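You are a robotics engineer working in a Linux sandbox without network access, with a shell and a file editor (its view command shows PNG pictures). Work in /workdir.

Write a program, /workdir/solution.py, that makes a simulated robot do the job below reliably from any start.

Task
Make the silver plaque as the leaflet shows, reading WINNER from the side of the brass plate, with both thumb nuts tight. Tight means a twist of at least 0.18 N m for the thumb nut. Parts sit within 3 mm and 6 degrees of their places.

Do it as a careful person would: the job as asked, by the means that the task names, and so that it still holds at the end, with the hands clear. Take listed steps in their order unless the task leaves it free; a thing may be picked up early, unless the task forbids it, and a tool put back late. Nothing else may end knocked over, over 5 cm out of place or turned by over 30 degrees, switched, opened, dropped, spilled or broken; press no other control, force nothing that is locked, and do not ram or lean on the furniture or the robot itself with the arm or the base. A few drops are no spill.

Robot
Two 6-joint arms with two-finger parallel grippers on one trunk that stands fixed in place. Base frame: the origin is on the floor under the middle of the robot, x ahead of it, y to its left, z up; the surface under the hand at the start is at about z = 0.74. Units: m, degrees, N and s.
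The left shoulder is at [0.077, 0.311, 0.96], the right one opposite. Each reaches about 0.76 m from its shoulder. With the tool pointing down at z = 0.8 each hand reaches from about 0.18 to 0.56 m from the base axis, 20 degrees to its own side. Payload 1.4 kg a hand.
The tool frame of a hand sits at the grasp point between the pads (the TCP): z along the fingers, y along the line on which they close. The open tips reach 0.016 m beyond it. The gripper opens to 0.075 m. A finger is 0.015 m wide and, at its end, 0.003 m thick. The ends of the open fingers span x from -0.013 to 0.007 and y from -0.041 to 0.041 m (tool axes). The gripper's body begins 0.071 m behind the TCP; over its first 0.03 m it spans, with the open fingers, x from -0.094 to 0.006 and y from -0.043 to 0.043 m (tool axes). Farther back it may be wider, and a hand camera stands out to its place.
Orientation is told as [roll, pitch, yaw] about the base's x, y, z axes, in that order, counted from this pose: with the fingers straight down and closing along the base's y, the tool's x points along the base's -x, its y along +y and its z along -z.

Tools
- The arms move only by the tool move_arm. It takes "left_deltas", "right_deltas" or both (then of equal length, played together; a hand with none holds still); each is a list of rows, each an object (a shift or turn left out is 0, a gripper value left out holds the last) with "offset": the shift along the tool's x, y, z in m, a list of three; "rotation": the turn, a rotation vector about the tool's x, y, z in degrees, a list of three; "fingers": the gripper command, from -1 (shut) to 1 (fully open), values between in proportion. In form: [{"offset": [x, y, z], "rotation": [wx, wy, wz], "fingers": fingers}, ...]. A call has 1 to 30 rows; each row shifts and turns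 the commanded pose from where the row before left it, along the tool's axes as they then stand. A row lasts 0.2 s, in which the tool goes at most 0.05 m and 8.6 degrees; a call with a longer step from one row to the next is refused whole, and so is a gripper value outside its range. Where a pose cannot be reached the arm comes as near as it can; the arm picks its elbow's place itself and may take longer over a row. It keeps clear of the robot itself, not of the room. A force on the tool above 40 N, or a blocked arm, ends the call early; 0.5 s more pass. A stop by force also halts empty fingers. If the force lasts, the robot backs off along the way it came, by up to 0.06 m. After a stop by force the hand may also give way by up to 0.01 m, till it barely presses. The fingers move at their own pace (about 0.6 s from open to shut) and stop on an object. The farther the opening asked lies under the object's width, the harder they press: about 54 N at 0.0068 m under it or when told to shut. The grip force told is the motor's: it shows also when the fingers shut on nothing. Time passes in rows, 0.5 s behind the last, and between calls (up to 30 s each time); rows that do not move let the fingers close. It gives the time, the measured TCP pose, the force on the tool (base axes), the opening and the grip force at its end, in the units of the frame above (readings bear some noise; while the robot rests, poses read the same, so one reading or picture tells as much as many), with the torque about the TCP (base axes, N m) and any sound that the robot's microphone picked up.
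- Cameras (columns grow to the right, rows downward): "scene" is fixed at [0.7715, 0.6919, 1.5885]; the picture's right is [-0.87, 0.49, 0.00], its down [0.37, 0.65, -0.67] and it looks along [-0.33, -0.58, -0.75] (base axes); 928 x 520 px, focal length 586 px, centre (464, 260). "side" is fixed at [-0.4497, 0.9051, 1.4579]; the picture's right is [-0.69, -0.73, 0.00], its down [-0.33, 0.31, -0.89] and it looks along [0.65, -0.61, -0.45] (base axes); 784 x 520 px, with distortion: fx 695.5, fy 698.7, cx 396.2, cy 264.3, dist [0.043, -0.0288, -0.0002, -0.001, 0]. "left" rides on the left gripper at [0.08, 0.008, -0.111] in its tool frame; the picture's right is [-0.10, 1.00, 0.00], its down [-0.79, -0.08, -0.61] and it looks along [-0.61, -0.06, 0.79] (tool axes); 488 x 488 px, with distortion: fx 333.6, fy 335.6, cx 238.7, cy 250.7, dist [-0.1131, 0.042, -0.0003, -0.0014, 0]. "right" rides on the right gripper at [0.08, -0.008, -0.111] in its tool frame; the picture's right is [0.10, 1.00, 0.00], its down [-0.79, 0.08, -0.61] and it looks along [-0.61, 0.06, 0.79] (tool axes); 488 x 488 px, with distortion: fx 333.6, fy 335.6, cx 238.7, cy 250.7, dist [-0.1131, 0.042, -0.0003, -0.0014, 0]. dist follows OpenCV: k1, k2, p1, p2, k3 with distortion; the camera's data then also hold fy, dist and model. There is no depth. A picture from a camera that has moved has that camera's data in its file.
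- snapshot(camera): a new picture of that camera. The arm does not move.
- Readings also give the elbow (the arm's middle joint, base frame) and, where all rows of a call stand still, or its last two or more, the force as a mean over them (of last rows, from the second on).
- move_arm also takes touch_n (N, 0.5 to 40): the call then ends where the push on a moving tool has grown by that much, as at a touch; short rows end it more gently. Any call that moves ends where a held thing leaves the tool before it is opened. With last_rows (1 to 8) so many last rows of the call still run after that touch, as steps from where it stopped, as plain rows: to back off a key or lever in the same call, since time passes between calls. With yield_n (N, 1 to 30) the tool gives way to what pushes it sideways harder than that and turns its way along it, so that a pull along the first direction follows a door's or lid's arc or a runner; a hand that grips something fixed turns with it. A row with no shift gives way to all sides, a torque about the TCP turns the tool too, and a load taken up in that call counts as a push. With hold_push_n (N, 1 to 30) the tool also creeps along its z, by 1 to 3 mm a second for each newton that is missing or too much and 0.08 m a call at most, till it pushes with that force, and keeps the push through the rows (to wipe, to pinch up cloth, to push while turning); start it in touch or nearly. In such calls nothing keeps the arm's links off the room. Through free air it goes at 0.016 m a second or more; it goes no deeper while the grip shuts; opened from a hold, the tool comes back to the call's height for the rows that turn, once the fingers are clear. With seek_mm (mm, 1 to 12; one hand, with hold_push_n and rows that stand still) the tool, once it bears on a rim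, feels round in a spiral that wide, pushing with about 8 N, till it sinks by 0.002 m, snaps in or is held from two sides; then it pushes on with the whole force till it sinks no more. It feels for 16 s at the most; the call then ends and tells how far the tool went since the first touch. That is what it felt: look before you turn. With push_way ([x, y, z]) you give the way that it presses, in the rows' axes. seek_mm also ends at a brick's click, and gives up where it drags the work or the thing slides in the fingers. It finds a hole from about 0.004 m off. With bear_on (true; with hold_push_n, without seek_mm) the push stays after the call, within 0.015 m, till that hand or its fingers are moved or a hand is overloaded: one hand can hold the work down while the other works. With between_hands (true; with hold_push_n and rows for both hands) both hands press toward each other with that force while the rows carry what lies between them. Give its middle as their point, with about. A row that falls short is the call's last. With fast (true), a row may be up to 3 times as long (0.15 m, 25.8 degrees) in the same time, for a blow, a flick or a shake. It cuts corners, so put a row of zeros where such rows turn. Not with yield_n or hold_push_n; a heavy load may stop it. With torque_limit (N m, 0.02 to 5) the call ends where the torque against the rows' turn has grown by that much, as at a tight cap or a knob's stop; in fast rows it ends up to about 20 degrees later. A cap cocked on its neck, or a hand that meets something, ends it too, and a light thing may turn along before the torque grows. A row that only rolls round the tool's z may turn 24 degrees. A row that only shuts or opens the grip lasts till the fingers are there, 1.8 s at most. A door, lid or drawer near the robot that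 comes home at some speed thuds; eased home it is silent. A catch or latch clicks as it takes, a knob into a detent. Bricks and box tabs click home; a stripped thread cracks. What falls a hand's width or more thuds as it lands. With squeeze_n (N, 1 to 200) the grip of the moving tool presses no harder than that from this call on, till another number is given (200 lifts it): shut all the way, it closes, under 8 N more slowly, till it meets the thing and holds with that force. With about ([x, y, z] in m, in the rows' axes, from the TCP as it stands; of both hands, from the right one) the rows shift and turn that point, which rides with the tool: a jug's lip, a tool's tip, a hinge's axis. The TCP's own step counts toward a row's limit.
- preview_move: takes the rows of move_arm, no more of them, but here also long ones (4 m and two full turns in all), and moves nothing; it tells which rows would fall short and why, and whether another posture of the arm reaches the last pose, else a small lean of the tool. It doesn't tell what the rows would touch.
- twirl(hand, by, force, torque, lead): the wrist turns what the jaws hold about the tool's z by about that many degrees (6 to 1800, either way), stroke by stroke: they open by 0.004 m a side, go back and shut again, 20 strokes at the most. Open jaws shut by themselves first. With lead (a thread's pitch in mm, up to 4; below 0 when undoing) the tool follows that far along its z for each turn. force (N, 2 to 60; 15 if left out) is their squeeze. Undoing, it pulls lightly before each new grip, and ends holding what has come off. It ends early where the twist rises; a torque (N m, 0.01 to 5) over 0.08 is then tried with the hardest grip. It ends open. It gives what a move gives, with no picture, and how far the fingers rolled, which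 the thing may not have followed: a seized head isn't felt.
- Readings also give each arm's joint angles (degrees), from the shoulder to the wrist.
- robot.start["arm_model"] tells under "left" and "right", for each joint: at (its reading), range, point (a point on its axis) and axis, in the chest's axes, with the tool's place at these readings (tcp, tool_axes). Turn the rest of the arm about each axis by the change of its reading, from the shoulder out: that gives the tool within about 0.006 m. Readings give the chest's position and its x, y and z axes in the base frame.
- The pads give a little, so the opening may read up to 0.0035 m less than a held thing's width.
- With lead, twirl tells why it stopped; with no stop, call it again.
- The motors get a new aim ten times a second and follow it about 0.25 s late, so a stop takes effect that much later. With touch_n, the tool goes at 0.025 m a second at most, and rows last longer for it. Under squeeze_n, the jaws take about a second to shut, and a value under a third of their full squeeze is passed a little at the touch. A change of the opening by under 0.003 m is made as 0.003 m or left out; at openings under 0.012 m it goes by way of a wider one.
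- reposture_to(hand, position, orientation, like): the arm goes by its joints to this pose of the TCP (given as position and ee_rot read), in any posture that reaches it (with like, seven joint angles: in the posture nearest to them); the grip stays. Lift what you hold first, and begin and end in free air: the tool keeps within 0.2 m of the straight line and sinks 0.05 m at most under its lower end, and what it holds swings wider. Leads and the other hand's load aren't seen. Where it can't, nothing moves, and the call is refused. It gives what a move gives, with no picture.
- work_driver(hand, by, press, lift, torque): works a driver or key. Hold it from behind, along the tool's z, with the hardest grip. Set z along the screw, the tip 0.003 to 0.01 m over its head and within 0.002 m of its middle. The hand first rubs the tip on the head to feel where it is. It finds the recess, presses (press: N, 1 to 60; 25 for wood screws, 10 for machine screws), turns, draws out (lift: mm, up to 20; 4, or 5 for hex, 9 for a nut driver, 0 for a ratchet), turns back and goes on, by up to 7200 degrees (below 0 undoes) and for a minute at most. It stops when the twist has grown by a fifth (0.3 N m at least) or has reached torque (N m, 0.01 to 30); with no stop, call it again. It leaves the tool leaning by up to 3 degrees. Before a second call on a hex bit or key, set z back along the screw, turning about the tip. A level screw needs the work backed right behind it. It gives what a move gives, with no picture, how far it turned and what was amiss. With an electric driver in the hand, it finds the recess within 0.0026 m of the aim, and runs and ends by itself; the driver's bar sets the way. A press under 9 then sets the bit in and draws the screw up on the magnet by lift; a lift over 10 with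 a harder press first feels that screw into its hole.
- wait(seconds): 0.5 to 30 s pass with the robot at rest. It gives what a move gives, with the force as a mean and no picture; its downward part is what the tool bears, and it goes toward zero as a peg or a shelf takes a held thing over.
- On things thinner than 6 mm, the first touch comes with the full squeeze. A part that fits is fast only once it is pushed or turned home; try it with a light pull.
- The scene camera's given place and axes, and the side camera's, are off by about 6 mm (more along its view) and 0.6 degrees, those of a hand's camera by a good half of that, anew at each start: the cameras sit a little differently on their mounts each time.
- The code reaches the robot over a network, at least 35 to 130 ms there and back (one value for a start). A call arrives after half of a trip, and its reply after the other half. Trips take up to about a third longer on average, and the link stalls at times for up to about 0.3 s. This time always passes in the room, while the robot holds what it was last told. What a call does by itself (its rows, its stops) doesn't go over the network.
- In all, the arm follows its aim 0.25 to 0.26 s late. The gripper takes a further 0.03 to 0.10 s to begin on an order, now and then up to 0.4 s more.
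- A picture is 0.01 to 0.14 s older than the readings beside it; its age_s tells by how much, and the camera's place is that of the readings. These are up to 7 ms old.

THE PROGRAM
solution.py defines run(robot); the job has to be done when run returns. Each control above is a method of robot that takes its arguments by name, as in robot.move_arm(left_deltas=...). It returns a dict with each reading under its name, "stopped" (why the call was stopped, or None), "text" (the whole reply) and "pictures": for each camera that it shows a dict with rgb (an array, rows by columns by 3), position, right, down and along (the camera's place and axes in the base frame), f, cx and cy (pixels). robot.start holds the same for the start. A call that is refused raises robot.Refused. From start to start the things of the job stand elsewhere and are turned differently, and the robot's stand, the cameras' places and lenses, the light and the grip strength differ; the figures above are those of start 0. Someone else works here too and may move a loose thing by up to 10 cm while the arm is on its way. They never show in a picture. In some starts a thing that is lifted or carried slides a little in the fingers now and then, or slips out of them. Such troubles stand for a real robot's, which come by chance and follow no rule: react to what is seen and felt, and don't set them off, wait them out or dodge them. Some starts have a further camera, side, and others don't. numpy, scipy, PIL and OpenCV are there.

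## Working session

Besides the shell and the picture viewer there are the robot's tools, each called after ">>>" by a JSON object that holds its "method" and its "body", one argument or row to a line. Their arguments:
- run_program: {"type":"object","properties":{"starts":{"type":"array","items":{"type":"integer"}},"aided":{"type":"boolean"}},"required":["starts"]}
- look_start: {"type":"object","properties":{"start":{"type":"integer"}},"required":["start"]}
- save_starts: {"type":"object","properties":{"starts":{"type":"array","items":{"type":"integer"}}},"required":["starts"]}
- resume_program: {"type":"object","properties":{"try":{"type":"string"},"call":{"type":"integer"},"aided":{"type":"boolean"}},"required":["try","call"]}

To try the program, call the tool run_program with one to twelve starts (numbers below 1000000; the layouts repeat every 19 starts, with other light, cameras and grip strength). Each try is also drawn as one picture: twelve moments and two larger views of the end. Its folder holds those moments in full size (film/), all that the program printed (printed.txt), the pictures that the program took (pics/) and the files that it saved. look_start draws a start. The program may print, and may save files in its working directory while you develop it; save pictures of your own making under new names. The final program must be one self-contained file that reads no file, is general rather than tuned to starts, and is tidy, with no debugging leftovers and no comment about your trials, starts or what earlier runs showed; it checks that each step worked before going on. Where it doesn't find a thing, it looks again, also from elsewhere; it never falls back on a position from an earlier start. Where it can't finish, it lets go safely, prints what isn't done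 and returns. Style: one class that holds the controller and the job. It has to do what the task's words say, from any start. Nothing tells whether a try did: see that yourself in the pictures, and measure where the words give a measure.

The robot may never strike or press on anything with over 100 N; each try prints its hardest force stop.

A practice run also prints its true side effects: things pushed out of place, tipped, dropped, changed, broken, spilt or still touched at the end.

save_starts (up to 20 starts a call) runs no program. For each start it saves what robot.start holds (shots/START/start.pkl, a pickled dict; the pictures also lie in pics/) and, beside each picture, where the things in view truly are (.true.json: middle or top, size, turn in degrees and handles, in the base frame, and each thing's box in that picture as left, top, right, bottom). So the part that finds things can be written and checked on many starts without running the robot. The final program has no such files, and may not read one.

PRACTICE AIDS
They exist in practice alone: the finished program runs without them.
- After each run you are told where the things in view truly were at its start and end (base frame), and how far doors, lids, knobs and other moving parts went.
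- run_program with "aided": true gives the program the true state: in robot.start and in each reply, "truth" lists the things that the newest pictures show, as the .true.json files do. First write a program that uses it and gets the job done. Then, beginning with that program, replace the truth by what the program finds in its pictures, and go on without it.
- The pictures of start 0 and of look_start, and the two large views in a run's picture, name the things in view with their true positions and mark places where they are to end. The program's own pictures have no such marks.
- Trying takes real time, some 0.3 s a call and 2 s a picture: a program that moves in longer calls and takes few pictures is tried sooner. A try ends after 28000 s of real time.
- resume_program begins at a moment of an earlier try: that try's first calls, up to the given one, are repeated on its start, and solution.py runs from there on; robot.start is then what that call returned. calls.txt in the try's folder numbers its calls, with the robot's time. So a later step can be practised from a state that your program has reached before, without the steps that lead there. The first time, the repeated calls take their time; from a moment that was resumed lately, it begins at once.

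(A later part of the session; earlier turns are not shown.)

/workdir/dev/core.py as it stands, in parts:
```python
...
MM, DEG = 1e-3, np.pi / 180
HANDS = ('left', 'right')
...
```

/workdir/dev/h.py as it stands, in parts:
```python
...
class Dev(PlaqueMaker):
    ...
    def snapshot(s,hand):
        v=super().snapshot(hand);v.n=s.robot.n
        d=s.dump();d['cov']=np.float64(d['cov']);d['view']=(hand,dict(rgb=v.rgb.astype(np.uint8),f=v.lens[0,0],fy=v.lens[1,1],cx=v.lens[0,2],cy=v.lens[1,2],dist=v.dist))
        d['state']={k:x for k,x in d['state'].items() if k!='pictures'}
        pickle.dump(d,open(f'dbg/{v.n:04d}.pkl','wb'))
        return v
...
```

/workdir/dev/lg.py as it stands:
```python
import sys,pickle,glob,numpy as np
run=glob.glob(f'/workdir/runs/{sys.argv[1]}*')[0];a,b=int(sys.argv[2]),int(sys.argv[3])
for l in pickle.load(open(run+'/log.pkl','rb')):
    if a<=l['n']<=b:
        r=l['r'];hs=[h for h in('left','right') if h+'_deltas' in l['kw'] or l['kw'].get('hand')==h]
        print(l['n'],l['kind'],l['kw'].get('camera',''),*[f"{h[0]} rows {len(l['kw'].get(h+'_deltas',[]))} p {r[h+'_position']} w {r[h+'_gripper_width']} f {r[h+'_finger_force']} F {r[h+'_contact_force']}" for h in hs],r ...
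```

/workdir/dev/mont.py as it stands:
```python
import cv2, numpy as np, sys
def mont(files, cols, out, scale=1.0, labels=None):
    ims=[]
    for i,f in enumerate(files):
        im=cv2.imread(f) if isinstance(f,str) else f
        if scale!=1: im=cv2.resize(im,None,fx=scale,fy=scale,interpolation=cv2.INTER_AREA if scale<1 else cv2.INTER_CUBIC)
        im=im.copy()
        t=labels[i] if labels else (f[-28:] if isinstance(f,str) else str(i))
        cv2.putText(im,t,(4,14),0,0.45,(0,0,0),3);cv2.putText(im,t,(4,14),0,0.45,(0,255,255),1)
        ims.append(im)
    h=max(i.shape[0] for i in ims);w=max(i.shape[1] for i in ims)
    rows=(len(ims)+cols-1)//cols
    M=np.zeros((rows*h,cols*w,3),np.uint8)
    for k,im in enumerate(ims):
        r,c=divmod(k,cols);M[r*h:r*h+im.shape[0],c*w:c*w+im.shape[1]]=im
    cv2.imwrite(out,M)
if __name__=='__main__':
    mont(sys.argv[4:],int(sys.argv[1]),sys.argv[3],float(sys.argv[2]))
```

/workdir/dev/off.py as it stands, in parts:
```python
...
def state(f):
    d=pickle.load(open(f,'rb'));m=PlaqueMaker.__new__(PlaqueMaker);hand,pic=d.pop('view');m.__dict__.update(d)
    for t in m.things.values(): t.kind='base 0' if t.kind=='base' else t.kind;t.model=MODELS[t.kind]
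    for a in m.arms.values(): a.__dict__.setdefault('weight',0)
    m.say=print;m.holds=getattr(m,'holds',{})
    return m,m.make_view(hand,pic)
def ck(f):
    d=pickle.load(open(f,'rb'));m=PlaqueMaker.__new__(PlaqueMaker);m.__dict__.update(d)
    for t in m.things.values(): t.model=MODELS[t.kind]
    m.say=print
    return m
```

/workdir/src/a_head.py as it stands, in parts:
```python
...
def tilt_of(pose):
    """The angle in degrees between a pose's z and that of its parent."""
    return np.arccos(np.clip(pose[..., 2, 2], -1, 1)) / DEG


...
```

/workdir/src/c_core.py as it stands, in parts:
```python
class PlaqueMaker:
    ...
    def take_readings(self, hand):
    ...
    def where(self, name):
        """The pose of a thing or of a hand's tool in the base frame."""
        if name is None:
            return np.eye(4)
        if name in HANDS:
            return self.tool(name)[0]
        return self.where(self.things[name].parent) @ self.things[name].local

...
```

>>> {"method": "run_program", "body": {
  "starts": [21,26]
}}

```text
start 21: the program ran to its end; ended at 1006 s after 522 calls; force stops 0; side effects: none; picture: runs/021_start21/film.png
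truly, at the start (base frame, m): backing strip middle [0.458, 0.015, 0.765], turned -90.0 degrees; window strip middle [0.37, 0.015, 0.765], turned -90.0 degrees; star tile middle [0.549, -0.242, 0.759], turned 13.0 degrees; letter w tile middle [0.37, 0.265, 0.759], turned 0.0 degrees; letter i tile middle [0.425, -0.287, 0.759], turned -129.0 degrees; letter n tile middle [0.518, 0.364, 0.759], turned 93.0 degrees; letter n tile middle [0.477, -0.249, 0.759], turned 109.0 degrees; letter e tile middle [0.667, 0.265, 0.759], turned -167.0 degrees; letter r tile middle [0.358, 0.356, 0.759], turned -39.0 degrees; star tile middle [0.649, -0.289, 0.759], turned 175.0 degrees; thumb nut middle [0.548, 0.241, 0.76], turned 176.0 degrees; thumb nut middle [0.536, -0.319, 0.76], turned 19.0 degrees; strip rest middle [0.415, 0.015, 0.755], turned -90.0 degrees; letter t tile middle [0.37, -0.235, 0.759], turned -180.0 degrees; letter l tile middle [0.44, 0.265, 0.759], turned -90.0 degrees; plaque base middle [0.572, 0.015, 0.775], turned -90.0 degrees
truly, at the end (base frame, m): backing strip middle [0.583, 0.017, 0.777], turned -91.0 degrees; window strip middle [0.583, 0.017, 0.785], turned -91.0 degrees; star tile middle [0.585, 0.139, 0.791], turned 89.0 degrees; letter w tile middle [0.584, 0.105, 0.791], turned -91.0 degrees; letter i tile middle [0.584, 0.07, 0.791], turned -91.0 degrees; letter n tile middle [0.582, 0.0, 0.791], turned -91.0 degrees; letter n tile middle [0.583, 0.034, 0.791], turned -91.0 degrees; letter e tile middle [0.582, -0.035, 0.791], turned -91.0 degrees; letter r tile middle [0.581, -0.07, 0.791], turned -91.0 degrees; star tile middle [0.581, -0.105, 0.791], turned -91.0 degrees; thumb nut middle [0.586, 0.185, 0.8], turned -17.0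 degrees; thumb nut middle [0.581, -0.151, 0.8], turned -135.0 degrees; letter l tile middle [0.44, 0.265, 0.759], turned -90.0 degrees; letter t tile middle [0.37, -0.235, 0.759], turned -180.0 degrees; towel middle [0.634, 0.54, 0.764], its own corners [[0.589, 0.665, 0.741], [0.689, 0.558, 0.741], [0.519, 0.458, 0.745], [0.66, 0.65, 0.767]], 16% lying open
213 move_arm STOPPED stopped in row 12 (left hand): the torque grew by the amount asked; the commanded pose is 
308 move_arm STOPPED stopped in row 11 (right hand): the torque grew by the amount asked; the commanded pose is
[345 t=667 r=960] RECOVER I 7 None None
[522 t=1006 r=1433] LEFT []
[522 t=1006 r=1433] END

start 26: the program ran to its end; ended at 1181 s after 628 calls; force stops 0; side effects: none; picture: runs/021_start26/film.png
truly, at the start (base frame, m): backing strip middle [0.508, 0.065, 0.765], turned -90.0 degrees; window strip middle [0.42, 0.065, 0.765], turned -90.0 degrees; star tile middle [0.619, -0.199, 0.759], turned -116.0 degrees; letter w tile middle [0.42, 0.315, 0.759], turned 0.0 degrees; letter i tile middle [0.444, -0.307, 0.755], turned -131.0 degrees; letter n tile middle [0.64, 0.355, 0.759], turned 121.0 degrees; letter n tile middle [0.463, -0.203, 0.759], turned 14.0 degrees; letter e tile middle [0.56, 0.315, 0.759], turned -180.0 degrees; letter r tile middle [0.493, 0.394, 0.759], turned -144.0 degrees; star tile middle [0.387, -0.276, 0.759], turned -170.0 degrees; thumb nut middle [0.632, 0.41, 0.76], turned -155.0 degrees; thumb nut middle [0.698, -0.292, 0.76], turned 4.0 degrees; strip rest middle [0.465, 0.065, 0.755], turned -90.0 degrees; letter t tile middle [0.42, -0.185, 0.759], turned -180.0 degrees; letter l tile middle [0.49, 0.315, 0.759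], turned -90.0 degrees; plaque base middle [0.622, 0.065, 0.775], turned -90.0 degrees
truly, at the end (base frame, m): backing strip middle [0.636, 0.064, 0.777], turned -90.0 degrees; window strip middle [0.635, 0.063, 0.785], turned -90.0 degrees; star tile middle [0.635, 0.185, 0.791], turned 90.0 degrees; letter w tile middle [0.635, 0.151, 0.791], turned -90.0 degrees; letter i tile middle [0.635, 0.115, 0.791], turned -90.0 degrees; letter n tile middle [0.635, 0.045, 0.791], turned 90.0 degrees; letter n tile middle [0.635, 0.08, 0.791], turned 90.0 degrees; letter e tile middle [0.634, 0.01, 0.791], turned -90.0 degrees; letter r tile middle [0.634, -0.025, 0.791], turned -90.0 degrees; star tile middle [0.634, -0.06, 0.791], turned -90.0 degrees; thumb nut middle [0.635, 0.231, 0.8], turned 146.0 degrees; thumb nut middle [0.635, -0.105, 0.8], turned -3.0 degrees; letter l tile middle [0.49, 0.315, 0.759], turned -90.0 degrees; letter t tile middle [0.42, -0.185, 0.759], turned -180.0 degrees
237 move_arm STOPPED stopped in row 11 (left hand): the torque grew by the amount asked; the commanded pose is 
[268 t=492 r=727] RECOVER nut 11 right 26.7
365 move_arm STOPPED stopped in row 11 (right hand): the torque grew by the amount asked; the commanded pose is
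[414 t=798 r=1194] RECOVER I 8 right 28.6
[628 t=1181 r=1690] LEFT []
[628 t=1181 r=1690] END
```

View /workdir/runs/021_start21/film.png

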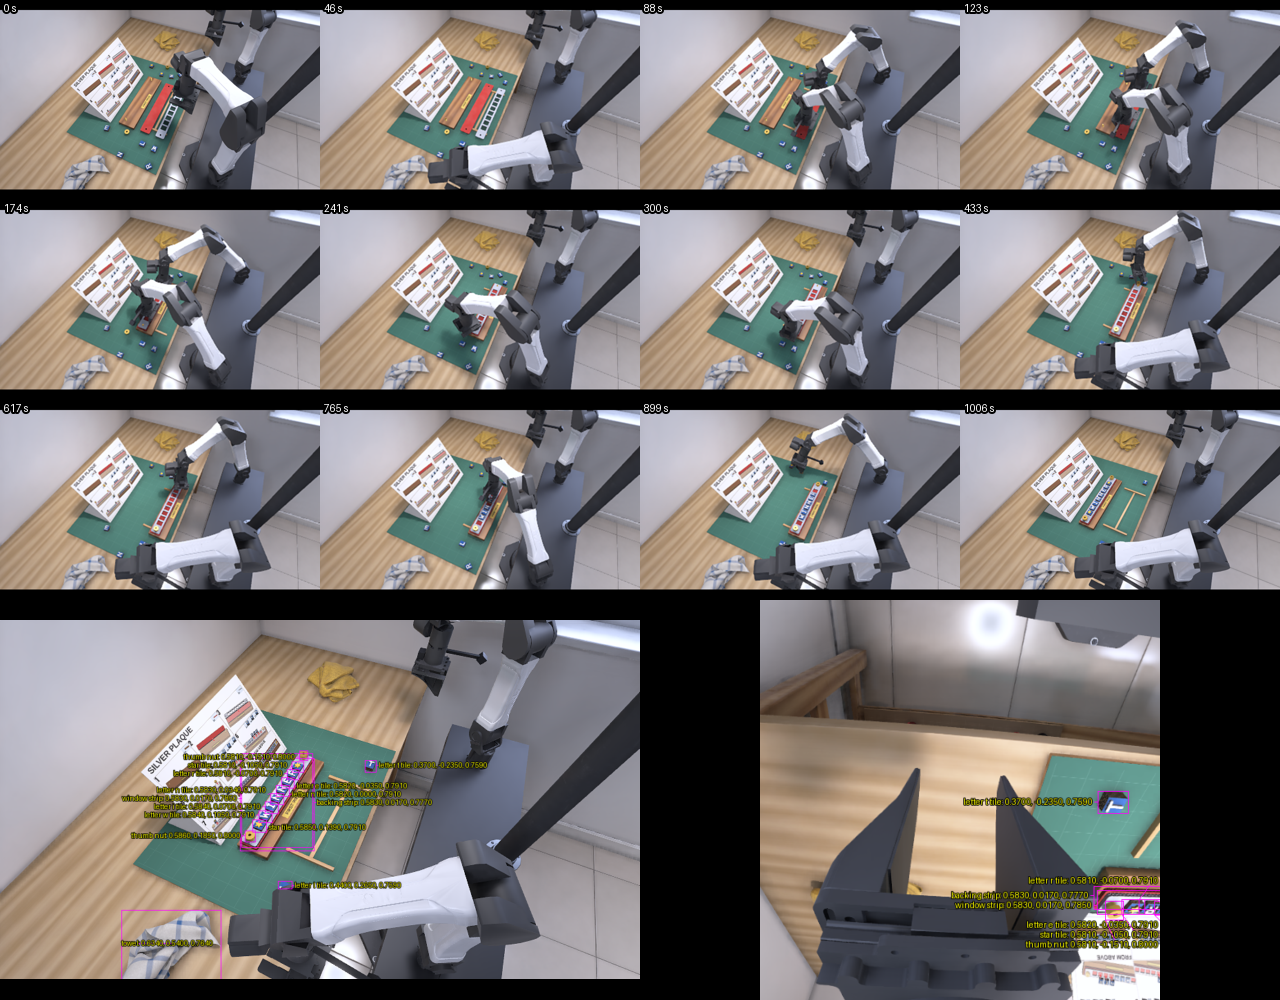

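```bash
cd /workdir; grep -v "CHECKPOINT\|STOPPED" runs/021_start21/say.txt | cut -c1-150 | sed 's/np.float64//; s/ r=[0-9]*//' | head -170
```

```text
[31 t=70] ['R 1', 'W 2', 'L 3', 'N 4', 'nut 5', 'E 6', 'I 7', 'T 8', 'N 9', 'star 10', 'nut 11', 'star 12']
[31 t=70] STEP moving the backing aside
[47 t=93] moved backing [ 0.5 -0.   0.2  0.3  0.   0.1]
[47 t=93] STEP lifting the base onto the rest
[64 t=116] moved base [ 0.8 -2.3  0.1 -0.1  0.   0. ]
[64 t=116] STEP fitting the backing strip
[80 t=139] holes [ 2.6  2.9 38.   2.6  1.2 40. ]
[82 t=142]    land l 14 miss [-1.1 -1.5  2.5] trim [0. 0.]
[82 t=142]    land r 14 miss [ 1.6 -0.4  1.5] trim [0. 0.]
[84 t=142] holes [-0.5 -0.3 23.2 -0.5  1.1 22.2]
[91 t=149] seated [ 0.3  0.4 -1.6  0.3 -0.8  0. ]
[91 t=149] STEP fitting the window strip
[104 t=169] holes [-0.7  0.9 38.8 -0.7  0.8 39.4]
[106 t=172]    land l 14 miss [-0.   0.1  0.8] trim [0. 0.]
[106 t=172]    land r 14 miss [-0.3  0.5  0. ] trim [0. 0.]
[108 t=172] holes [-0.2 -0.3 20.9 -0.2 -0.2 20.4]
[115 t=179] seated [ 0.  -0.1  7.4  0.  -0.1  9.1]
[115 t=179] STEP bringing the base forward
[132 t=199] moved base [ 0.5 -1.7 -0.7  0.  -0.  -0.2]
[132 t=199] STEP tightening the left nut
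[132 t=199] fetch nut 5 [562.3 271.5 763. ] tilt 1 ('left', True, 0.2, (44.0))
[149 t=231]    land l 13 miss [-2.3  1.6  7.8] trim [0. 0.]
[151 t=236] nut [ 0.3 -0.6  8.1]
[163 t=258] stroke 28 29 [-0.9  1.  -1.9 -0.6  3.1 27. ] True nut [-167.4    0.2   23.3] base [  0.4 -13.7  -0.5]
[168 t=272] stroke 28 29 [-0.5  0.5  0.2 -0.2  0.6 27. ] True nut [-167.4    0.2   22.6] base [  0.9 -14.8  -0.5]
[173 t=285] stroke 28 29 [-0.6  1.  -1.6  0.   1.2 25.5] True nut [-167.4    0.2   21.8] base [ -0.8 -12.5   0. ]
[178 t=298] stroke 28 29 [-0.5  0.6  1.3 -0.6  0.8 27. ] True nut [-167.4    0.2   21.1] base [ -0.8 -12.6  -0. ]
[183 t=314] stroke 28 29 [-0.8  0.7 -2.  -0.9  0.6 27. ] True nut [-167.4    0.2   20.3] base [  1.  -15.4  -0.4]
[188 t=329] stroke 28 29 [-0.5  0.6 -0.4 -0.3  0.5 25.5] True nut [-167.5    0.2   19.5] base [  1.3 -15.7  -0.1]
[194 t=344] stroke 28 29 [-0.7  1.1 -0.8 -1.3  1.4 27. ] True nut [-167.5    0.1   18.8] base [  0.8 -15.7   0.3]
[200 t=358] stroke 28 29 [-0.6  1.  -0.9 -0.8  1.9 27. ] True nut [-167.5    0.    18. ] base [  1.2 -17.2   0.4]
[206 t=372] stroke 28 29 [-1.2  0.8  0.9 -0.2 -0.4 25.5] True nut [-167.6   -0.    17.2] base [  1.4 -17.3   0.6]
[211 t=386] stroke 28 29 [-0.7  0.4  0.1  0.5  0.5 27. ] True nut [-167.6   -0.1   16.6] base [  1.6 -17.8   0.5]
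[217 t=396] stroke 10 29 [ 0.1  0.4  2.1  1.4  0.3 25.5] True nut [-167.6   -0.1   16.3] base [  1.5 -17.4   0.8]
[220 t=399]    twist 0.13 wind 1.5 turned 0.0 [0.0, -0.9, 2.9] 26.6 52.9
[221 t=400]    twist 0.27 wind 2.3 turned 0.6 [-5.0, 1.2, 1.3] 26.6 52.9
[222 t=400]    twist 0.31 wind 2.3 turned 1.6 [-4.3, -0.7, 2.7] 26.6 53.3
[223 t=401]    twist 0.35 wind 2.6 turned 2.6 [-0.4, 0.4, 2.2] 26.6 53.1
[224 t=402]    twist 0.38 wind 2.8 turned 3.5 [-2.4, -1.4, 2.1] 26.6 52.9
[225 t=403]    twist 0.48 wind 2.9 turned 4.7 [-4.9, 2.1, 2.4] 26.6 52.7
[228 t=406] STEP tightening the right nut
[228 t=406] fetch nut 11 [ 559.  -287.8  763.4] tilt 1 ('right', True, 0.1, (44.0))
[240 t=433]    land r 13 miss [-1.4 -1.6  6.9] trim [0. 0.]
[242 t=438] nut [ 0.3 -0.3  7.4]
[255 t=465] stroke 28 29 [ 0.4  0.5 -1.  -0.6  3.9 25.5] True nut [167.8   0.3  22.2] base [  2.7 -17.7   0.4]
[260 t=481] stroke 28 29 [ 0.6  0.8 -0.3  0.2  2.1 27. ] True nut [167.8   0.4  21.7] base [  3.1 -17.6   0.2]
[265 t=496] stroke 28 29 [ 0.4  0.4 -1.   0.6  2.2 27. ] True nut [167.9   0.4  21. ] base [  3.2 -17.9   0.3]
[270 t=512] stroke 28 29 [ 0.6  0.7 -1.9  0.9  1.3 25.5] True nut [167.8   0.4  20.2] base [  3.7 -17.5   0.1]
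[275 t=527] stroke 28 29 [ 0.4  0.3 -1.2  0.1  2.7 27. ] True nut [167.9   0.4  19.6] base [  3.9 -18.    0. ]
[282 t=544] stroke 28 29 [ 0.1  0.6  0.1  0.3  0.9 27. ] True nut [167.9   0.4  18.7] base [  4.3 -18.4   0. ]
[287 t=559] stroke 28 29 [ 0.3  0.2 -1.5  0.1  3.  25.5] True nut [168.    0.3  18. ] base [  4.6 -18.4  -0.2]
[293 t=573] stroke 28 29 [ 0.4  0.3 -1.3  0.3  3.  27. ] True nut [168.    0.3  17.2] base [  4.9 -18.9  -0.3]
[298 t=588] stroke 28 29 [ 0.2  0.9 -0.2  0.4  3.2 27. ] True nut [168.    0.3  16.6] base [  5.2 -19.   -0.5]
[305 t=603] stroke 28 29 [-0.1  0.6  1.   0.4  1.4 25.5] True nut [168.    0.2  15.8] base [  5.5 -19.2  -0.6]
[312 t=612] stroke 9 29 [-0.1  0.3 -1.2  0.2  1.7 27. ] True nut [168.    0.2  15.7] base [  5.4 -19.2  -0.6]
[315 t=615]    twist -0.01 wind 0.1 turned 1.9 [-3.1, -0.6, 2.4] 25.8 53.3
[316 t=616]    twist -0.13 wind 0.1 turned 2.8 [3.1, 2.8, 1.5] 25.5 52.6
[317 t=617]    twist 0.05 wind -0.2 turned 3.8 [-4.7, -1.9, 0.8] 25.5 52.7
[318 t=618]    twist 0.16 wind -0.8 turned 4.3 [-2.3, -2.6, 0.8] 25.5 52.8
[319 t=618]    twist 0.21 wind -1.5 turned 4.8 [-2.3, -0.1, 1.8] 25.5 53.4
[320 t=619]    twist 0.35 wind -2.1 turned 5.3 [-3.5, -1.5, 2.1] 25.5 53.3
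[321 t=620]    twist 0.48 wind -2.5 turned 6.3 [-5.6, -3.9, 2.5] 25.5 53.0
[324 t=624] STEP fitting W in window 2
[324 t=624] fetch W 2 [382.9 291.3 761.2] tilt 1 ('left', True, 1.0, (47.0))
[335 t=650]    land l 11 miss [-2.4  1.1 -2.1] trim [0. 0.]
[337 t=653] tile [ 0.9 -0.5  0.4 -0.4 -0.8 -0. ]
[341 t=657] tile in True [ 0.3 -0.6 -0.6 -0.1 -1.1 -0.2]
[341 t=657] STEP fitting I in window 3
[341 t=657] fetch I 7 [ 447.6 -257.8  759.3] tilt 0 ('right', True, 2.2, (47.0))
[345 t=667] RECOVER I 7 None None
[345 t=667] search I [ 447.2 -257.9  759.2]
[347 t=669] fetch I 13 [ 385.2 -279.5  760.1] tilt 1 ('right', True, 2.2, (47.0))
[358 t=689]    land r 11 miss [-2.4  0.1 -0.5] trim [0. 0.]
[360 t=693] tile [-0.8 -0.8  2.5 -0.5  0.7  0.1]
[364 t=697] tile in True [-0.3 -0.5 -0.1 -0.1  1.8  0.1]
[364 t=697] STEP fitting N in window 4
[364 t=697] fetch N 9 [ 498.6 -219.   759.2] tilt 1 ('right', True, 1.4, (47.0))
[376 t=727]    land r 11 miss [-2.  -1.2 -0.2] trim [0. 0.]
[378 t=731] tile [ 0.5  0.7  2.6  0.  -0.9  0. ]
[382 t=735] tile in True [ 0.2  0.3  0.1 -0.3 -1.9 -0.4]
[382 t=735] STEP fitting N in window 5
[382 t=735] fetch N 4 [528.8 394.2 758.8] tilt 1 ('left', True, 1.4, (47.0))
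[394 t=768]    land l 11 miss [-1.4  3.  -2.2] trim [0. 0.]
[396 t=773] tile [-0.3  0.9  1.9  0.5  0.5 -0. ]
[400 t=777] tile in True [-0.3  0.7 -0.3  0.8  2.  -0.1]
[400 t=777] STEP fitting E in window 6
[400 t=777] fetch E 6 [679.8 298.3 758.8] tilt 2 ('left', False, 7.2, (47.0))
[415 t=806] fetch E 6 [506.9 -44.3 759.6] tilt 1 ('right', True, 2.4, (47.0))
[429 t=839]    land r 11 miss [-1.6 -2.2 -2.5] trim [0. 0.]
[431 t=842] tile [-0.8 -0.5 -0.  -0.1  0.9  0.3]
[435 t=846] tile in True [-0.4 -0.4  0.8  0.   1.1 -0. ]
[435 t=846] STEP fitting R in window 7
[435 t=846] fetch R 1 [368.5 382.8 759.2] tilt 1 ('left', True, 2.7, (47.0))
[448 t=873]    land l 11 miss [ 0.1  0.3 -0.4] trim [0. 0.]
[450 t=877] tile [ 1.  -0.9  1.3  0.1 -0.5 -0.2]
[454 t=881] tile in True [ 1.  -0.5 -0.5 -0.2 -2.2 -0.1]
[454 t=881] STEP fitting star in window 1
[454 t=881] fetch star 10 [ 570.4 -211.3  759. ] tilt 1 ('right', True, 3.7, (47.0))
[465 t=907]    land r 11 miss [-0.7 -0.6 -1.2] trim [0. 0.]
[467 t=910] tile [ 2.7 -3.   6.  -0.2 -0.3 -0.1]
[470 t=915]    land r 11 miss [-0.2 -0.1  0. ] trim [0.5 0.4]
[472 t=919] tile [-1.7 -0.9 -1.5  0.3  0.7  0.2]
[476 t=922] tile in True [-0.9 -0.5 -0.7 -0.4  1.2  0.2]
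[476 t=922] STEP fitting star in window 8
[476 t=922] fetch star 12 [ 671.1 -256.2  758.9] tilt 1 ('right', True, 4.5, (47.0))
[488 t=946]    land r 11 miss [-2.8 -0.7 -1.7] trim [0. 0.]
[490 t=950] tile [-1.2 -0.4  3.4 -0.4  1.6 -0.2]
[494 t=954] tile in True [-1.3 -0.4 -0.5 -0.   0.8 -0.5]
[494 t=954] STEP checking the tiles
[498 t=960] review set()
[498 t=960] STEP putting the plaque back in its place
[516 t=988] moved base [-2.  -2.6 -0.   0.6  0.1 -0.7]
[516 t=988] STEP seeing all tiles in their windows
[521 t=1000] review set()
[522 t=1006] LEFT []
[522 t=1006] END
```

```bash
cd /workdir; grep -v "CHECKPOINT\|STOPPED\|stroke 28\|tile in\|STEP" runs/021_start26/say.txt | cut -c1-120 | sed 's/np.float64//; s/ r=[0-9]*//' | head -150; grep -l "18:41\|UTC" -r runs/020*/*.txt runs/021*/*.txt 2>/dev/null | head
```

```text
[31 t=63] ['L 1', 'W 2', 'R 3', 'E 4', 'nut 5', 'N 6', 'star 7', 'I 8', 'T 9', 'N 10', 'nut 11', 'star 12']
[48 t=85] moved backing [-0.8 -1.3  0.5  0.2  0.1  0.2]
[70 t=114] moved base [-0.1 -1.2  0.1 -0.1  0.   0.2]
[81 t=133] holes [ 0.6  1.  38.6  0.6 -0.1 38.2]
[83 t=136]    land l 14 miss [ 0.4 -1.3  3.8] trim [0. 0.]
[83 t=136]    land r 14 miss [-1.1 -1.   6.4] trim [0. 0.]
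[86 t=141] holes [-0.7 -0.  21.1 -0.7  0.8 20.2]
[93 t=148] seated [-0.8 -0.1 -0.4 -0.8 -0.6 -0.3]
[106 t=170] holes [ 0.6 -0.  38.5  0.6 -1.2 39. ]
[108 t=174]    land l 14 miss [-2.1  0.5  7.5] trim [0. 0.]
[108 t=174]    land r 14 miss [-0.3  1.6  6.9] trim [0. 0.]
[111 t=178] holes [ 0.6  0.9 18.6  0.6  0.8 21.9]
[118 t=185] seated [ 0.2  0.1  7.9  0.2 -0.7  7.5]
[136 t=207] moved base [ 1.1  0.5 -0.4 -0.2  0.1 -0.2]
[136 t=207] fetch nut 5 [626.  432.7 763.5] tilt 0 ('left', False, 4.9, (44.0))
[151 t=237] fetch nut 5 [409.7 412.1 764.1] tilt 0 ('left', True, -0.0, (44.0))
[165 t=257]    land l 13 miss [-0.6 -0.7  6.8] trim [0. 0.]
[167 t=262] nut [-0.6 -1.8 12.4]
[169 t=265]    land l 13 miss [ 1.6 -0.5  7.1] trim [0.4 0.5]
[171 t=270] nut [-1.5 -0.3 12.6]
[173 t=273]    land l 13 miss [-0.7  0.4  3. ] trim [-0.7  0.9]
[174 t=273] nut [0.8 0.3 7.9]
[241 t=455] stroke 9 29 [ 0.2  0.3  0.4  0.9  0.8 27.1] True nut [-167.5   -0.8   16.8] base [  1.8 -14.3   0. ]
[244 t=458]    twist -0.03 wind 0.4 turned 1.3 [-1.9, 2.1, 1.2] 25.6 59.8
[245 t=459]    twist -0.13 wind -0.4 turned 3.2 [1.2, -0.5, 0.5] 25.4 59.5
[246 t=460]    twist 0.04 wind 0.2 turned 3.8 [-6.5, -0.3, 1.8] 25.2 60.4
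[247 t=460]    twist 0.05 wind 0.7 turned 4.5 [-1.3, -0.5, 0.4] 25.2 60.0
[248 t=461]    twist 0.17 wind 1.5 turned 5.0 [-2.4, 0.9, 2.3] 25.2 60.5
[249 t=462]    twist 0.29 wind 2.0 turned 5.6 [-2.8, -0.3, 1.1] 25.2 59.8
[250 t=463]    twist 0.26 wind 2.0 turned 6.8 [-4.6, 1.4, 2.0] 25.2 59.8
[251 t=464]    twist 0.28 wind 2.6 turned 7.5 [1.0, -0.4, -0.3] 25.2 60.3
[252 t=464]    twist 0.30 wind 2.5 turned 8.6 [-1.0, -0.9, 2.2] 25.2 60.5
[253 t=465]    twist 0.38 wind 2.9 turned 9.7 [-2.4, -1.0, 1.4] 25.2 59.5
[254 t=466]    twist 0.36 wind 2.8 turned 10.6 [-0.2, -1.2, 1.0] 25.2 60.6
[255 t=467]    twist 0.36 wind 3.3 turned 11.4 [4.3, 1.1, 0.6] 25.2 60.2
[256 t=468]    twist 0.44 wind 3.3 turned 12.6 [-3.6, 1.5, 1.2] 25.2 59.9
[259 t=471] fetch nut 11 [ 706.1 -268.3  763.5] tilt 0 ('right', False, 5.6, (44.0))
[268 t=492] RECOVER nut 11 right 26.7
[274 t=505] search nut [ 702.7 -267.8  762.3]
[276 t=510] fetch nut 13 [ 705.2 -268.6  763.2] tilt 0 ('right', False, 5.5, (44.0))
[289 t=532] fetch nut 13 [ 485.3 -246.9  763.6] tilt 0 ('right', True, 0.0, (44.0))
[300 t=551]    land r 13 miss [-2.7 -1.1  7.4] trim [0. 0.]
[302 t=556] nut [ 0.1 -0.2  8. ]
[369 t=729] stroke 9 29 [-0.1  0.2 -0.7  0.9  2.9 27.3] True nut [168.3   0.6  16.6] base [  4.5 -14.2  -1.6]
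[372 t=732]    twist -0.07 wind -0.0 turned 1.9 [-1.5, -1.3, 0.8] 25.4 59.4
[373 t=733]    twist 0.00 wind -0.4 turned 2.5 [-0.7, -1.0, 1.7] 25.4 60.0
[374 t=734]    twist 0.19 wind -1.0 turned 3.1 [-5.6, -3.6, 1.0] 25.2 60.1
[375 t=734]    twist 0.19 wind -1.4 turned 3.9 [-5.2, -4.4, 1.4] 25.2 60.1
[376 t=735]    twist 0.25 wind -1.8 turned 4.9 [-5.7, -3.7, 1.6] 25.2 60.3
[377 t=736]    twist 0.29 wind -2.1 turned 5.6 [5.1, 1.5, 1.3] 25.2 60.6
[378 t=737]    twist 0.25 wind -2.3 turned 6.6 [-6.5, -4.7, 1.5] 25.2 59.6
[379 t=738]    twist 0.31 wind -2.4 turned 7.6 [-2.1, -2.1, 2.2] 25.2 59.4
[380 t=738]    twist 0.38 wind -2.8 turned 8.5 [-4.5, -1.0, 1.1] 25.2 60.1
[381 t=739]    twist 0.41 wind -2.8 turned 9.5 [-3.3, -3.2, 0.2] 25.2 60.1
[382 t=740]    twist 0.34 wind -2.7 turned 11.0 [0.4, 0.6, 1.0] 25.2 59.7
[383 t=741]    twist 0.47 wind -2.9 turned 11.8 [-2.3, -2.6, 2.8] 25.2 59.6
[386 t=744] fetch W 2 [416.4 332.8 759.3] tilt 0 ('left', True, 1.0, (47.0))
[397 t=769]    land l 11 miss [-2.3  0.7 -0.4] trim [0. 0.]
[399 t=773] tile [ 0.7 -0.9  1.  -0.3 -0.5  0.3]
[403 t=777] fetch I 8 [ 452.6 -288.4  755.8] tilt 20 ('right', True, 5.3, (47.0))
[414 t=798] RECOVER I 8 right 28.6
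[420 t=812] search I [ 448.7 -286.5  758.7]
[422 t=814] fetch I 14 [ 448.7 -286.8  755.2] tilt 21 ('right', True, 5.4, (47.0))
[437 t=838]    land r 11 miss [-1.1 -0.2  0.8] trim [0. 0.]
[439 t=841] tile [-1.6 -0.9  1.1 -0.3  0.7  0.4]
[443 t=845] fetch N 10 [ 469.7 -184.1  759.3] tilt 0 ('right', True, 4.6, (47.0))
[454 t=868]    land r 11 miss [ 0.1 -0.3  0.7] trim [0. 0.]
[456 t=872] tile [ 1.4  0.9  3.5 -0.  -0.5 -0.1]
[460 t=876] fetch N 6 [635.  377.6 759.3] tilt 0 ('left', True, 4.7, (47.0))
[473 t=905]    land l 11 miss [-1.9  0.2 -0.1] trim [0. 0.]
[475 t=908] tile [0.6 1.  2.4 0.9 1.  0. ]
[479 t=912] fetch E 4 [556.  335.9 759.3] tilt 1 ('left', False, 5.8, (43.0))
[493 t=941] fetch E 4 [384.5 410.6 758.6] tilt 1 ('left', True, 1.7, (47.0))
[503 t=962]    land l 11 miss [ 0.1 -0.3 -0.7] trim [0. 0.]
[505 t=965] tile [ 0.8 -1.   1.5 -0.1 -0.7  0. ]
[509 t=969] fetch R 3 [487.4 413.2 759.4] tilt 0 ('left', False, 6.4, (43.0))
[527 t=998] fetch R 3 [411.7 411.3 758.6] tilt 1 ('left', True, 2.4, (47.0))
[539 t=1020]    land l 11 miss [-0.2 -0.1 -0.9] trim [0. 0.]
[541 t=1024] tile [ 1.4 -0.7  1.2 -0.3 -1.   0.1]
[545 t=1027] fetch star 12 [ 625.6 -176.9  759.1] tilt 0 ('right', False, 9.9, (47.0))
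[565 t=1060] fetch star 12 [540.1  23.9 759.1] tilt 1 ('left', True, 3.7, (47.0))
[576 t=1086]    land l 11 miss [-3.2  1.   0.5] trim [0. 0.]
[578 t=1090] tile [ 0.5 -0.5  0.  -0.6 -0.6  0.1]
[582 t=1094] fetch star 7 [ 395.3 -258.4  759.3] tilt 0 ('right', True, 1.3, (47.0))
[593 t=1117]    land r 11 miss [-0.1  1.   0.4] trim [0. 0.]
[595 t=1120] tile [-1.  -0.8  2.4 -0.4  0.3 -0.1]
[604 t=1136] review set()
[622 t=1164] moved base [ 2.3 -1.9 -0.2  0.2  0.1 -0. ]
[627 t=1176] review set()
[628 t=1181] LEFT []
[628 t=1181] END
```

```bash
cd /workdir; cat > tmp/t28.py <<'E'
import sys;sys.path.insert(0,'/workdir/dev')
from off import *
np.set_printoptions(precision=1,suppress=True,linewidth=200)
run=sys.argv[1];a,b=int(sys.argv[2]),int(sys.argv[3])
m=ck(f'/workdir/runs/{run}/ck_{a}.pkl');L=pickle.load(open(f'/workdir/runs/{run}/log.pkl','rb'))
ref=None
for l in L:
    if a<l['n']<=b and l['kind']=='move_arm':
        m.state=l['r']
        for h in HANDS: m.arms[h].aim=l['aim'][h];m.take_readings(h)
        T={h:m.where(h) for h in HANDS}
        if m.state['left_finger_force']>20:
            line=T['left'][:2,3]-T['right'][:2,3];ang=np.arctan2(line[1],line[0])
            if ref is None: ref=T,ang
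            yaw=[cv2.Rodrigues(T[h][:3,:3]@ref[0][h][:3,:3].T)[0].ravel()[2]/DEG-(ang-ref[1])/DEG for h in HANDS]
            print(l['n'],'yaw',np.array(yaw),'tz',[m.state[h+'_torque'][2] for h in HANDS],'w',[round(m.arms[h].opening,1) for h in HANDS],'tilt',[round(180-tilt_of(T[h])) for h in HANDS],'F',[m.state[h+'_contact_force'] for h in HANDS])
        else: print(l['n'],[m.state[h+'_torque'][2] for h in HANDS])
E
timeout 100 python tmp/t28.py 021_start21 498 516; timeout 100 python tmp/t28.py 021_start26 604 622; python dev/lg.py 021_start26 262 272 | cut -c1-140; python dev/lg.py 021_start26 408 416 | cut -c1-140; python - <<'E'
import sys;sys.path.insert(0,'/workdir/dev')
from mont import mont
import glob
fs=[f for f in sorted(glob.glob('/workdir/runs/021_start26/dbg/*.jpg')) if 259<=int(f[-8:-4])<=268 or 403<int(f[-8:-4])<=414]
mont(fs,2,'/workdir/tmp/m.png',1,[f[-8:-4] for f in fs]);print(fs)
E
```

```text
501 [0.01, 0.0]
504 [0.01, -0.02]
505 yaw [0. 0.] tz [0.0, 0.04] w [27.0, 25.5] tilt [25, 25] F [[0.8, 1.0, -0.4], [-2.5, -0.1, 0.5]]
506 yaw [-0.   0.5] tz [0.09, 0.13] w [27.0, 25.5] tilt [24, 24] F [[-0.4, -0.1, -5.9], [-0.7, -0.5, -6.5]]
507 yaw [0.1 1.2] tz [0.07, 0.09] w [27.0, 25.5] tilt [24, 24] F [[-3.7, 0.3, -5.0], [-6.9, -1.5, -4.3]]
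508 yaw [0.1 1.3] tz [0.01, 0.33] w [27.0, 25.5] tilt [25, 24] F [[0.5, 0.1, -5.6], [5.7, 2.0, -4.8]]
509 yaw [0.4 1.2] tz [0.22, 0.22] w [27.0, 25.5] tilt [25, 25] F [[-6.4, 0.1, -4.2], [-10.2, -2.9, -5.1]]
510 yaw [0.2 1. ] tz [0.09, 0.19] w [27.0, 25.5] tilt [25, 25] F [[2.6, 0.4, -2.5], [-2.3, -0.9, -2.8]]
511 yaw [0.2 1.5] tz [0.0, 0.02] w [27.0, 25.5] tilt [24, 24] F [[1.4, 1.3, -1.8], [-3.2, 0.6, -1.8]]
512 yaw [0.4 1.3] tz [-0.02, 0.04] w [27.0, 25.5] tilt [24, 24] F [[1.2, 0.2, -1.7], [3.3, 1.6, -0.3]]
513 [-0.02, 0.02]
514 [-0.01, -0.02]
607 [0.03, 0.02]
610 [0.0, 0.03]
611 yaw [0. 0.] tz [-0.03, -0.04] w [25.2, 26.5] tilt [35, 46] F [[-2.6, 0.5, -0.4], [-2.3, -1.3, 0.9]]
612 yaw [-0.3 -0.6] tz [0.17, 0.05] w [25.2, 26.2] tilt [34, 45] F [[-1.2, -0.3, -8.5], [-0.6, 0.9, -6.0]]
613 yaw [-0.5 -0.7] tz [0.13, -0.13] w [25.2, 26.2] tilt [34, 44] F [[-3.8, -0.1, -3.7], [-5.8, -1.1, -3.6]]
614 yaw [-0.7 -0.9] tz [0.14, -0.03] w [25.2, 26.2] tilt [35, 45] F [[2.7, -0.8, -5.1], [0.4, 1.9, -5.4]]
615 yaw [-0.7 -1.1] tz [0.06, -0.13] w [25.2, 26.2] tilt [35, 45] F [[-7.9, 0.3, -4.2], [-6.1, -0.2, -3.9]]
616 yaw [-0.7 -1.2] tz [0.06, -0.11] w [25.2, 26.2] tilt [35, 45] F [[0.5, -1.3, -2.0], [0.4, 0.3, -3.9]]
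617 yaw [-0.5 -1.2] tz [0.03, -0.06] w [25.2, 26.0] tilt [34, 45] F [[1.3, -0.4, -0.3], [3.6, 1.6, -0.9]]
618 yaw [-0.8 -1.5] tz [-0.01, -0.06] w [25.2, 26.0] tilt [34, 45] F [[3.4, -0.5, -1.4], [-3.4, -1.2, 0.2]]
619 [0.01, 0.0]
620 [0.05, -0.04]
262 move_arm  r rows 18 p [0.6679, -0.299, 0.7892] w 0.0441 f 0.1 F [-1.8, -0.2, 0.7] 
263 snapshot right 
264 move_arm  r rows 7 p [0.6902, -0.2887, 0.7667] w 0.0441 f 0.0 F [-8.0, -0.4, 1.9] 
265 move_arm  r rows 1 p [0.6899, -0.2883, 0.767] w 0.0267 f 27.5 F [-3.7, -0.3, 1.4] 
266 move_arm  r rows 7 p [0.6888, -0.2896, 0.7932] w 0.0267 f 28.1 F [-0.8, 0.1, -2.8] 
267 move_arm  r rows 22 p [0.4715, -0.2698, 0.7927] w 0.0267 f 28.4 F [-1.6, 0.6, -0.7] 
268 snapshot right 
269 move_arm  r rows 7 p [0.4704, -0.2706, 0.8239] w 0.0254 f 29.4 F [-0.5, 0.7, -2.7] 
270 move_arm  r rows 19 p [0.6851, -0.2913, 0.7956] w 0.0254 f 29.3 F [-2.0, 0.5, 0.6] 
271 move_arm  r rows 9 p [0.6879, -0.29, 0.7671] w 0.0254 f 29.3 F [-5.4, -0.3, 2.0] 
272 move_arm  r rows 1 p [0.6882, -0.2904, 0.7682] w 0.0254 f 29.0 F [6.7, -0.2, -0.7] 
408 move_arm  r rows 7 p [0.4365, -0.3137, 0.7574] w 0.0473 f 0.0 F [0.6, -0.7, 2.4] 
409 move_arm  r rows 1 p [0.4386, -0.3139, 0.7573] w 0.0473 f 0.0 F [-1.9, 0.2, 0.7] 
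410 move_arm  r rows 1 p [0.44, -0.3131, 0.7574] w 0.0473 f 0.1 F [-1.0, -0.2, 1.2] 
411 move_arm  r rows 1 p [0.4405, -0.3133, 0.7572] w 0.029 f 17.9 F [-2.5, 0.3, 1.3] 
412 move_arm  r rows 7 p [0.4418, -0.3141, 0.7892] w 0.029 f 17.2 F [-0.9, 0.1, -1.4] 
413 move_arm  r rows 25 p [0.4553, 0.1128, 0.8476] w 0.0286 f 17.5 F [-3.3, -3.9, 0.2] 
414 snapshot right 
415 move_arm  r rows 7 p [0.4554, 0.1103, 0.8733] w 0.0286 f 17.6 F [-4.9, -4.1, -1.4] 
416 move_arm  r rows 25 p [0.4387, -0.3148, 0.7863] w 0.0286 f 18.0 F [-2.1, 1.2, 1.1] 
['/workdir/runs/021_start26/dbg/0263.jpg', '/workdir/runs/021_start26/dbg/0268.jpg', '/workdir/runs/021_start26/dbg/0407.jpg', '/workdir/runs/021_start26/dbg/0414.jpg']
```

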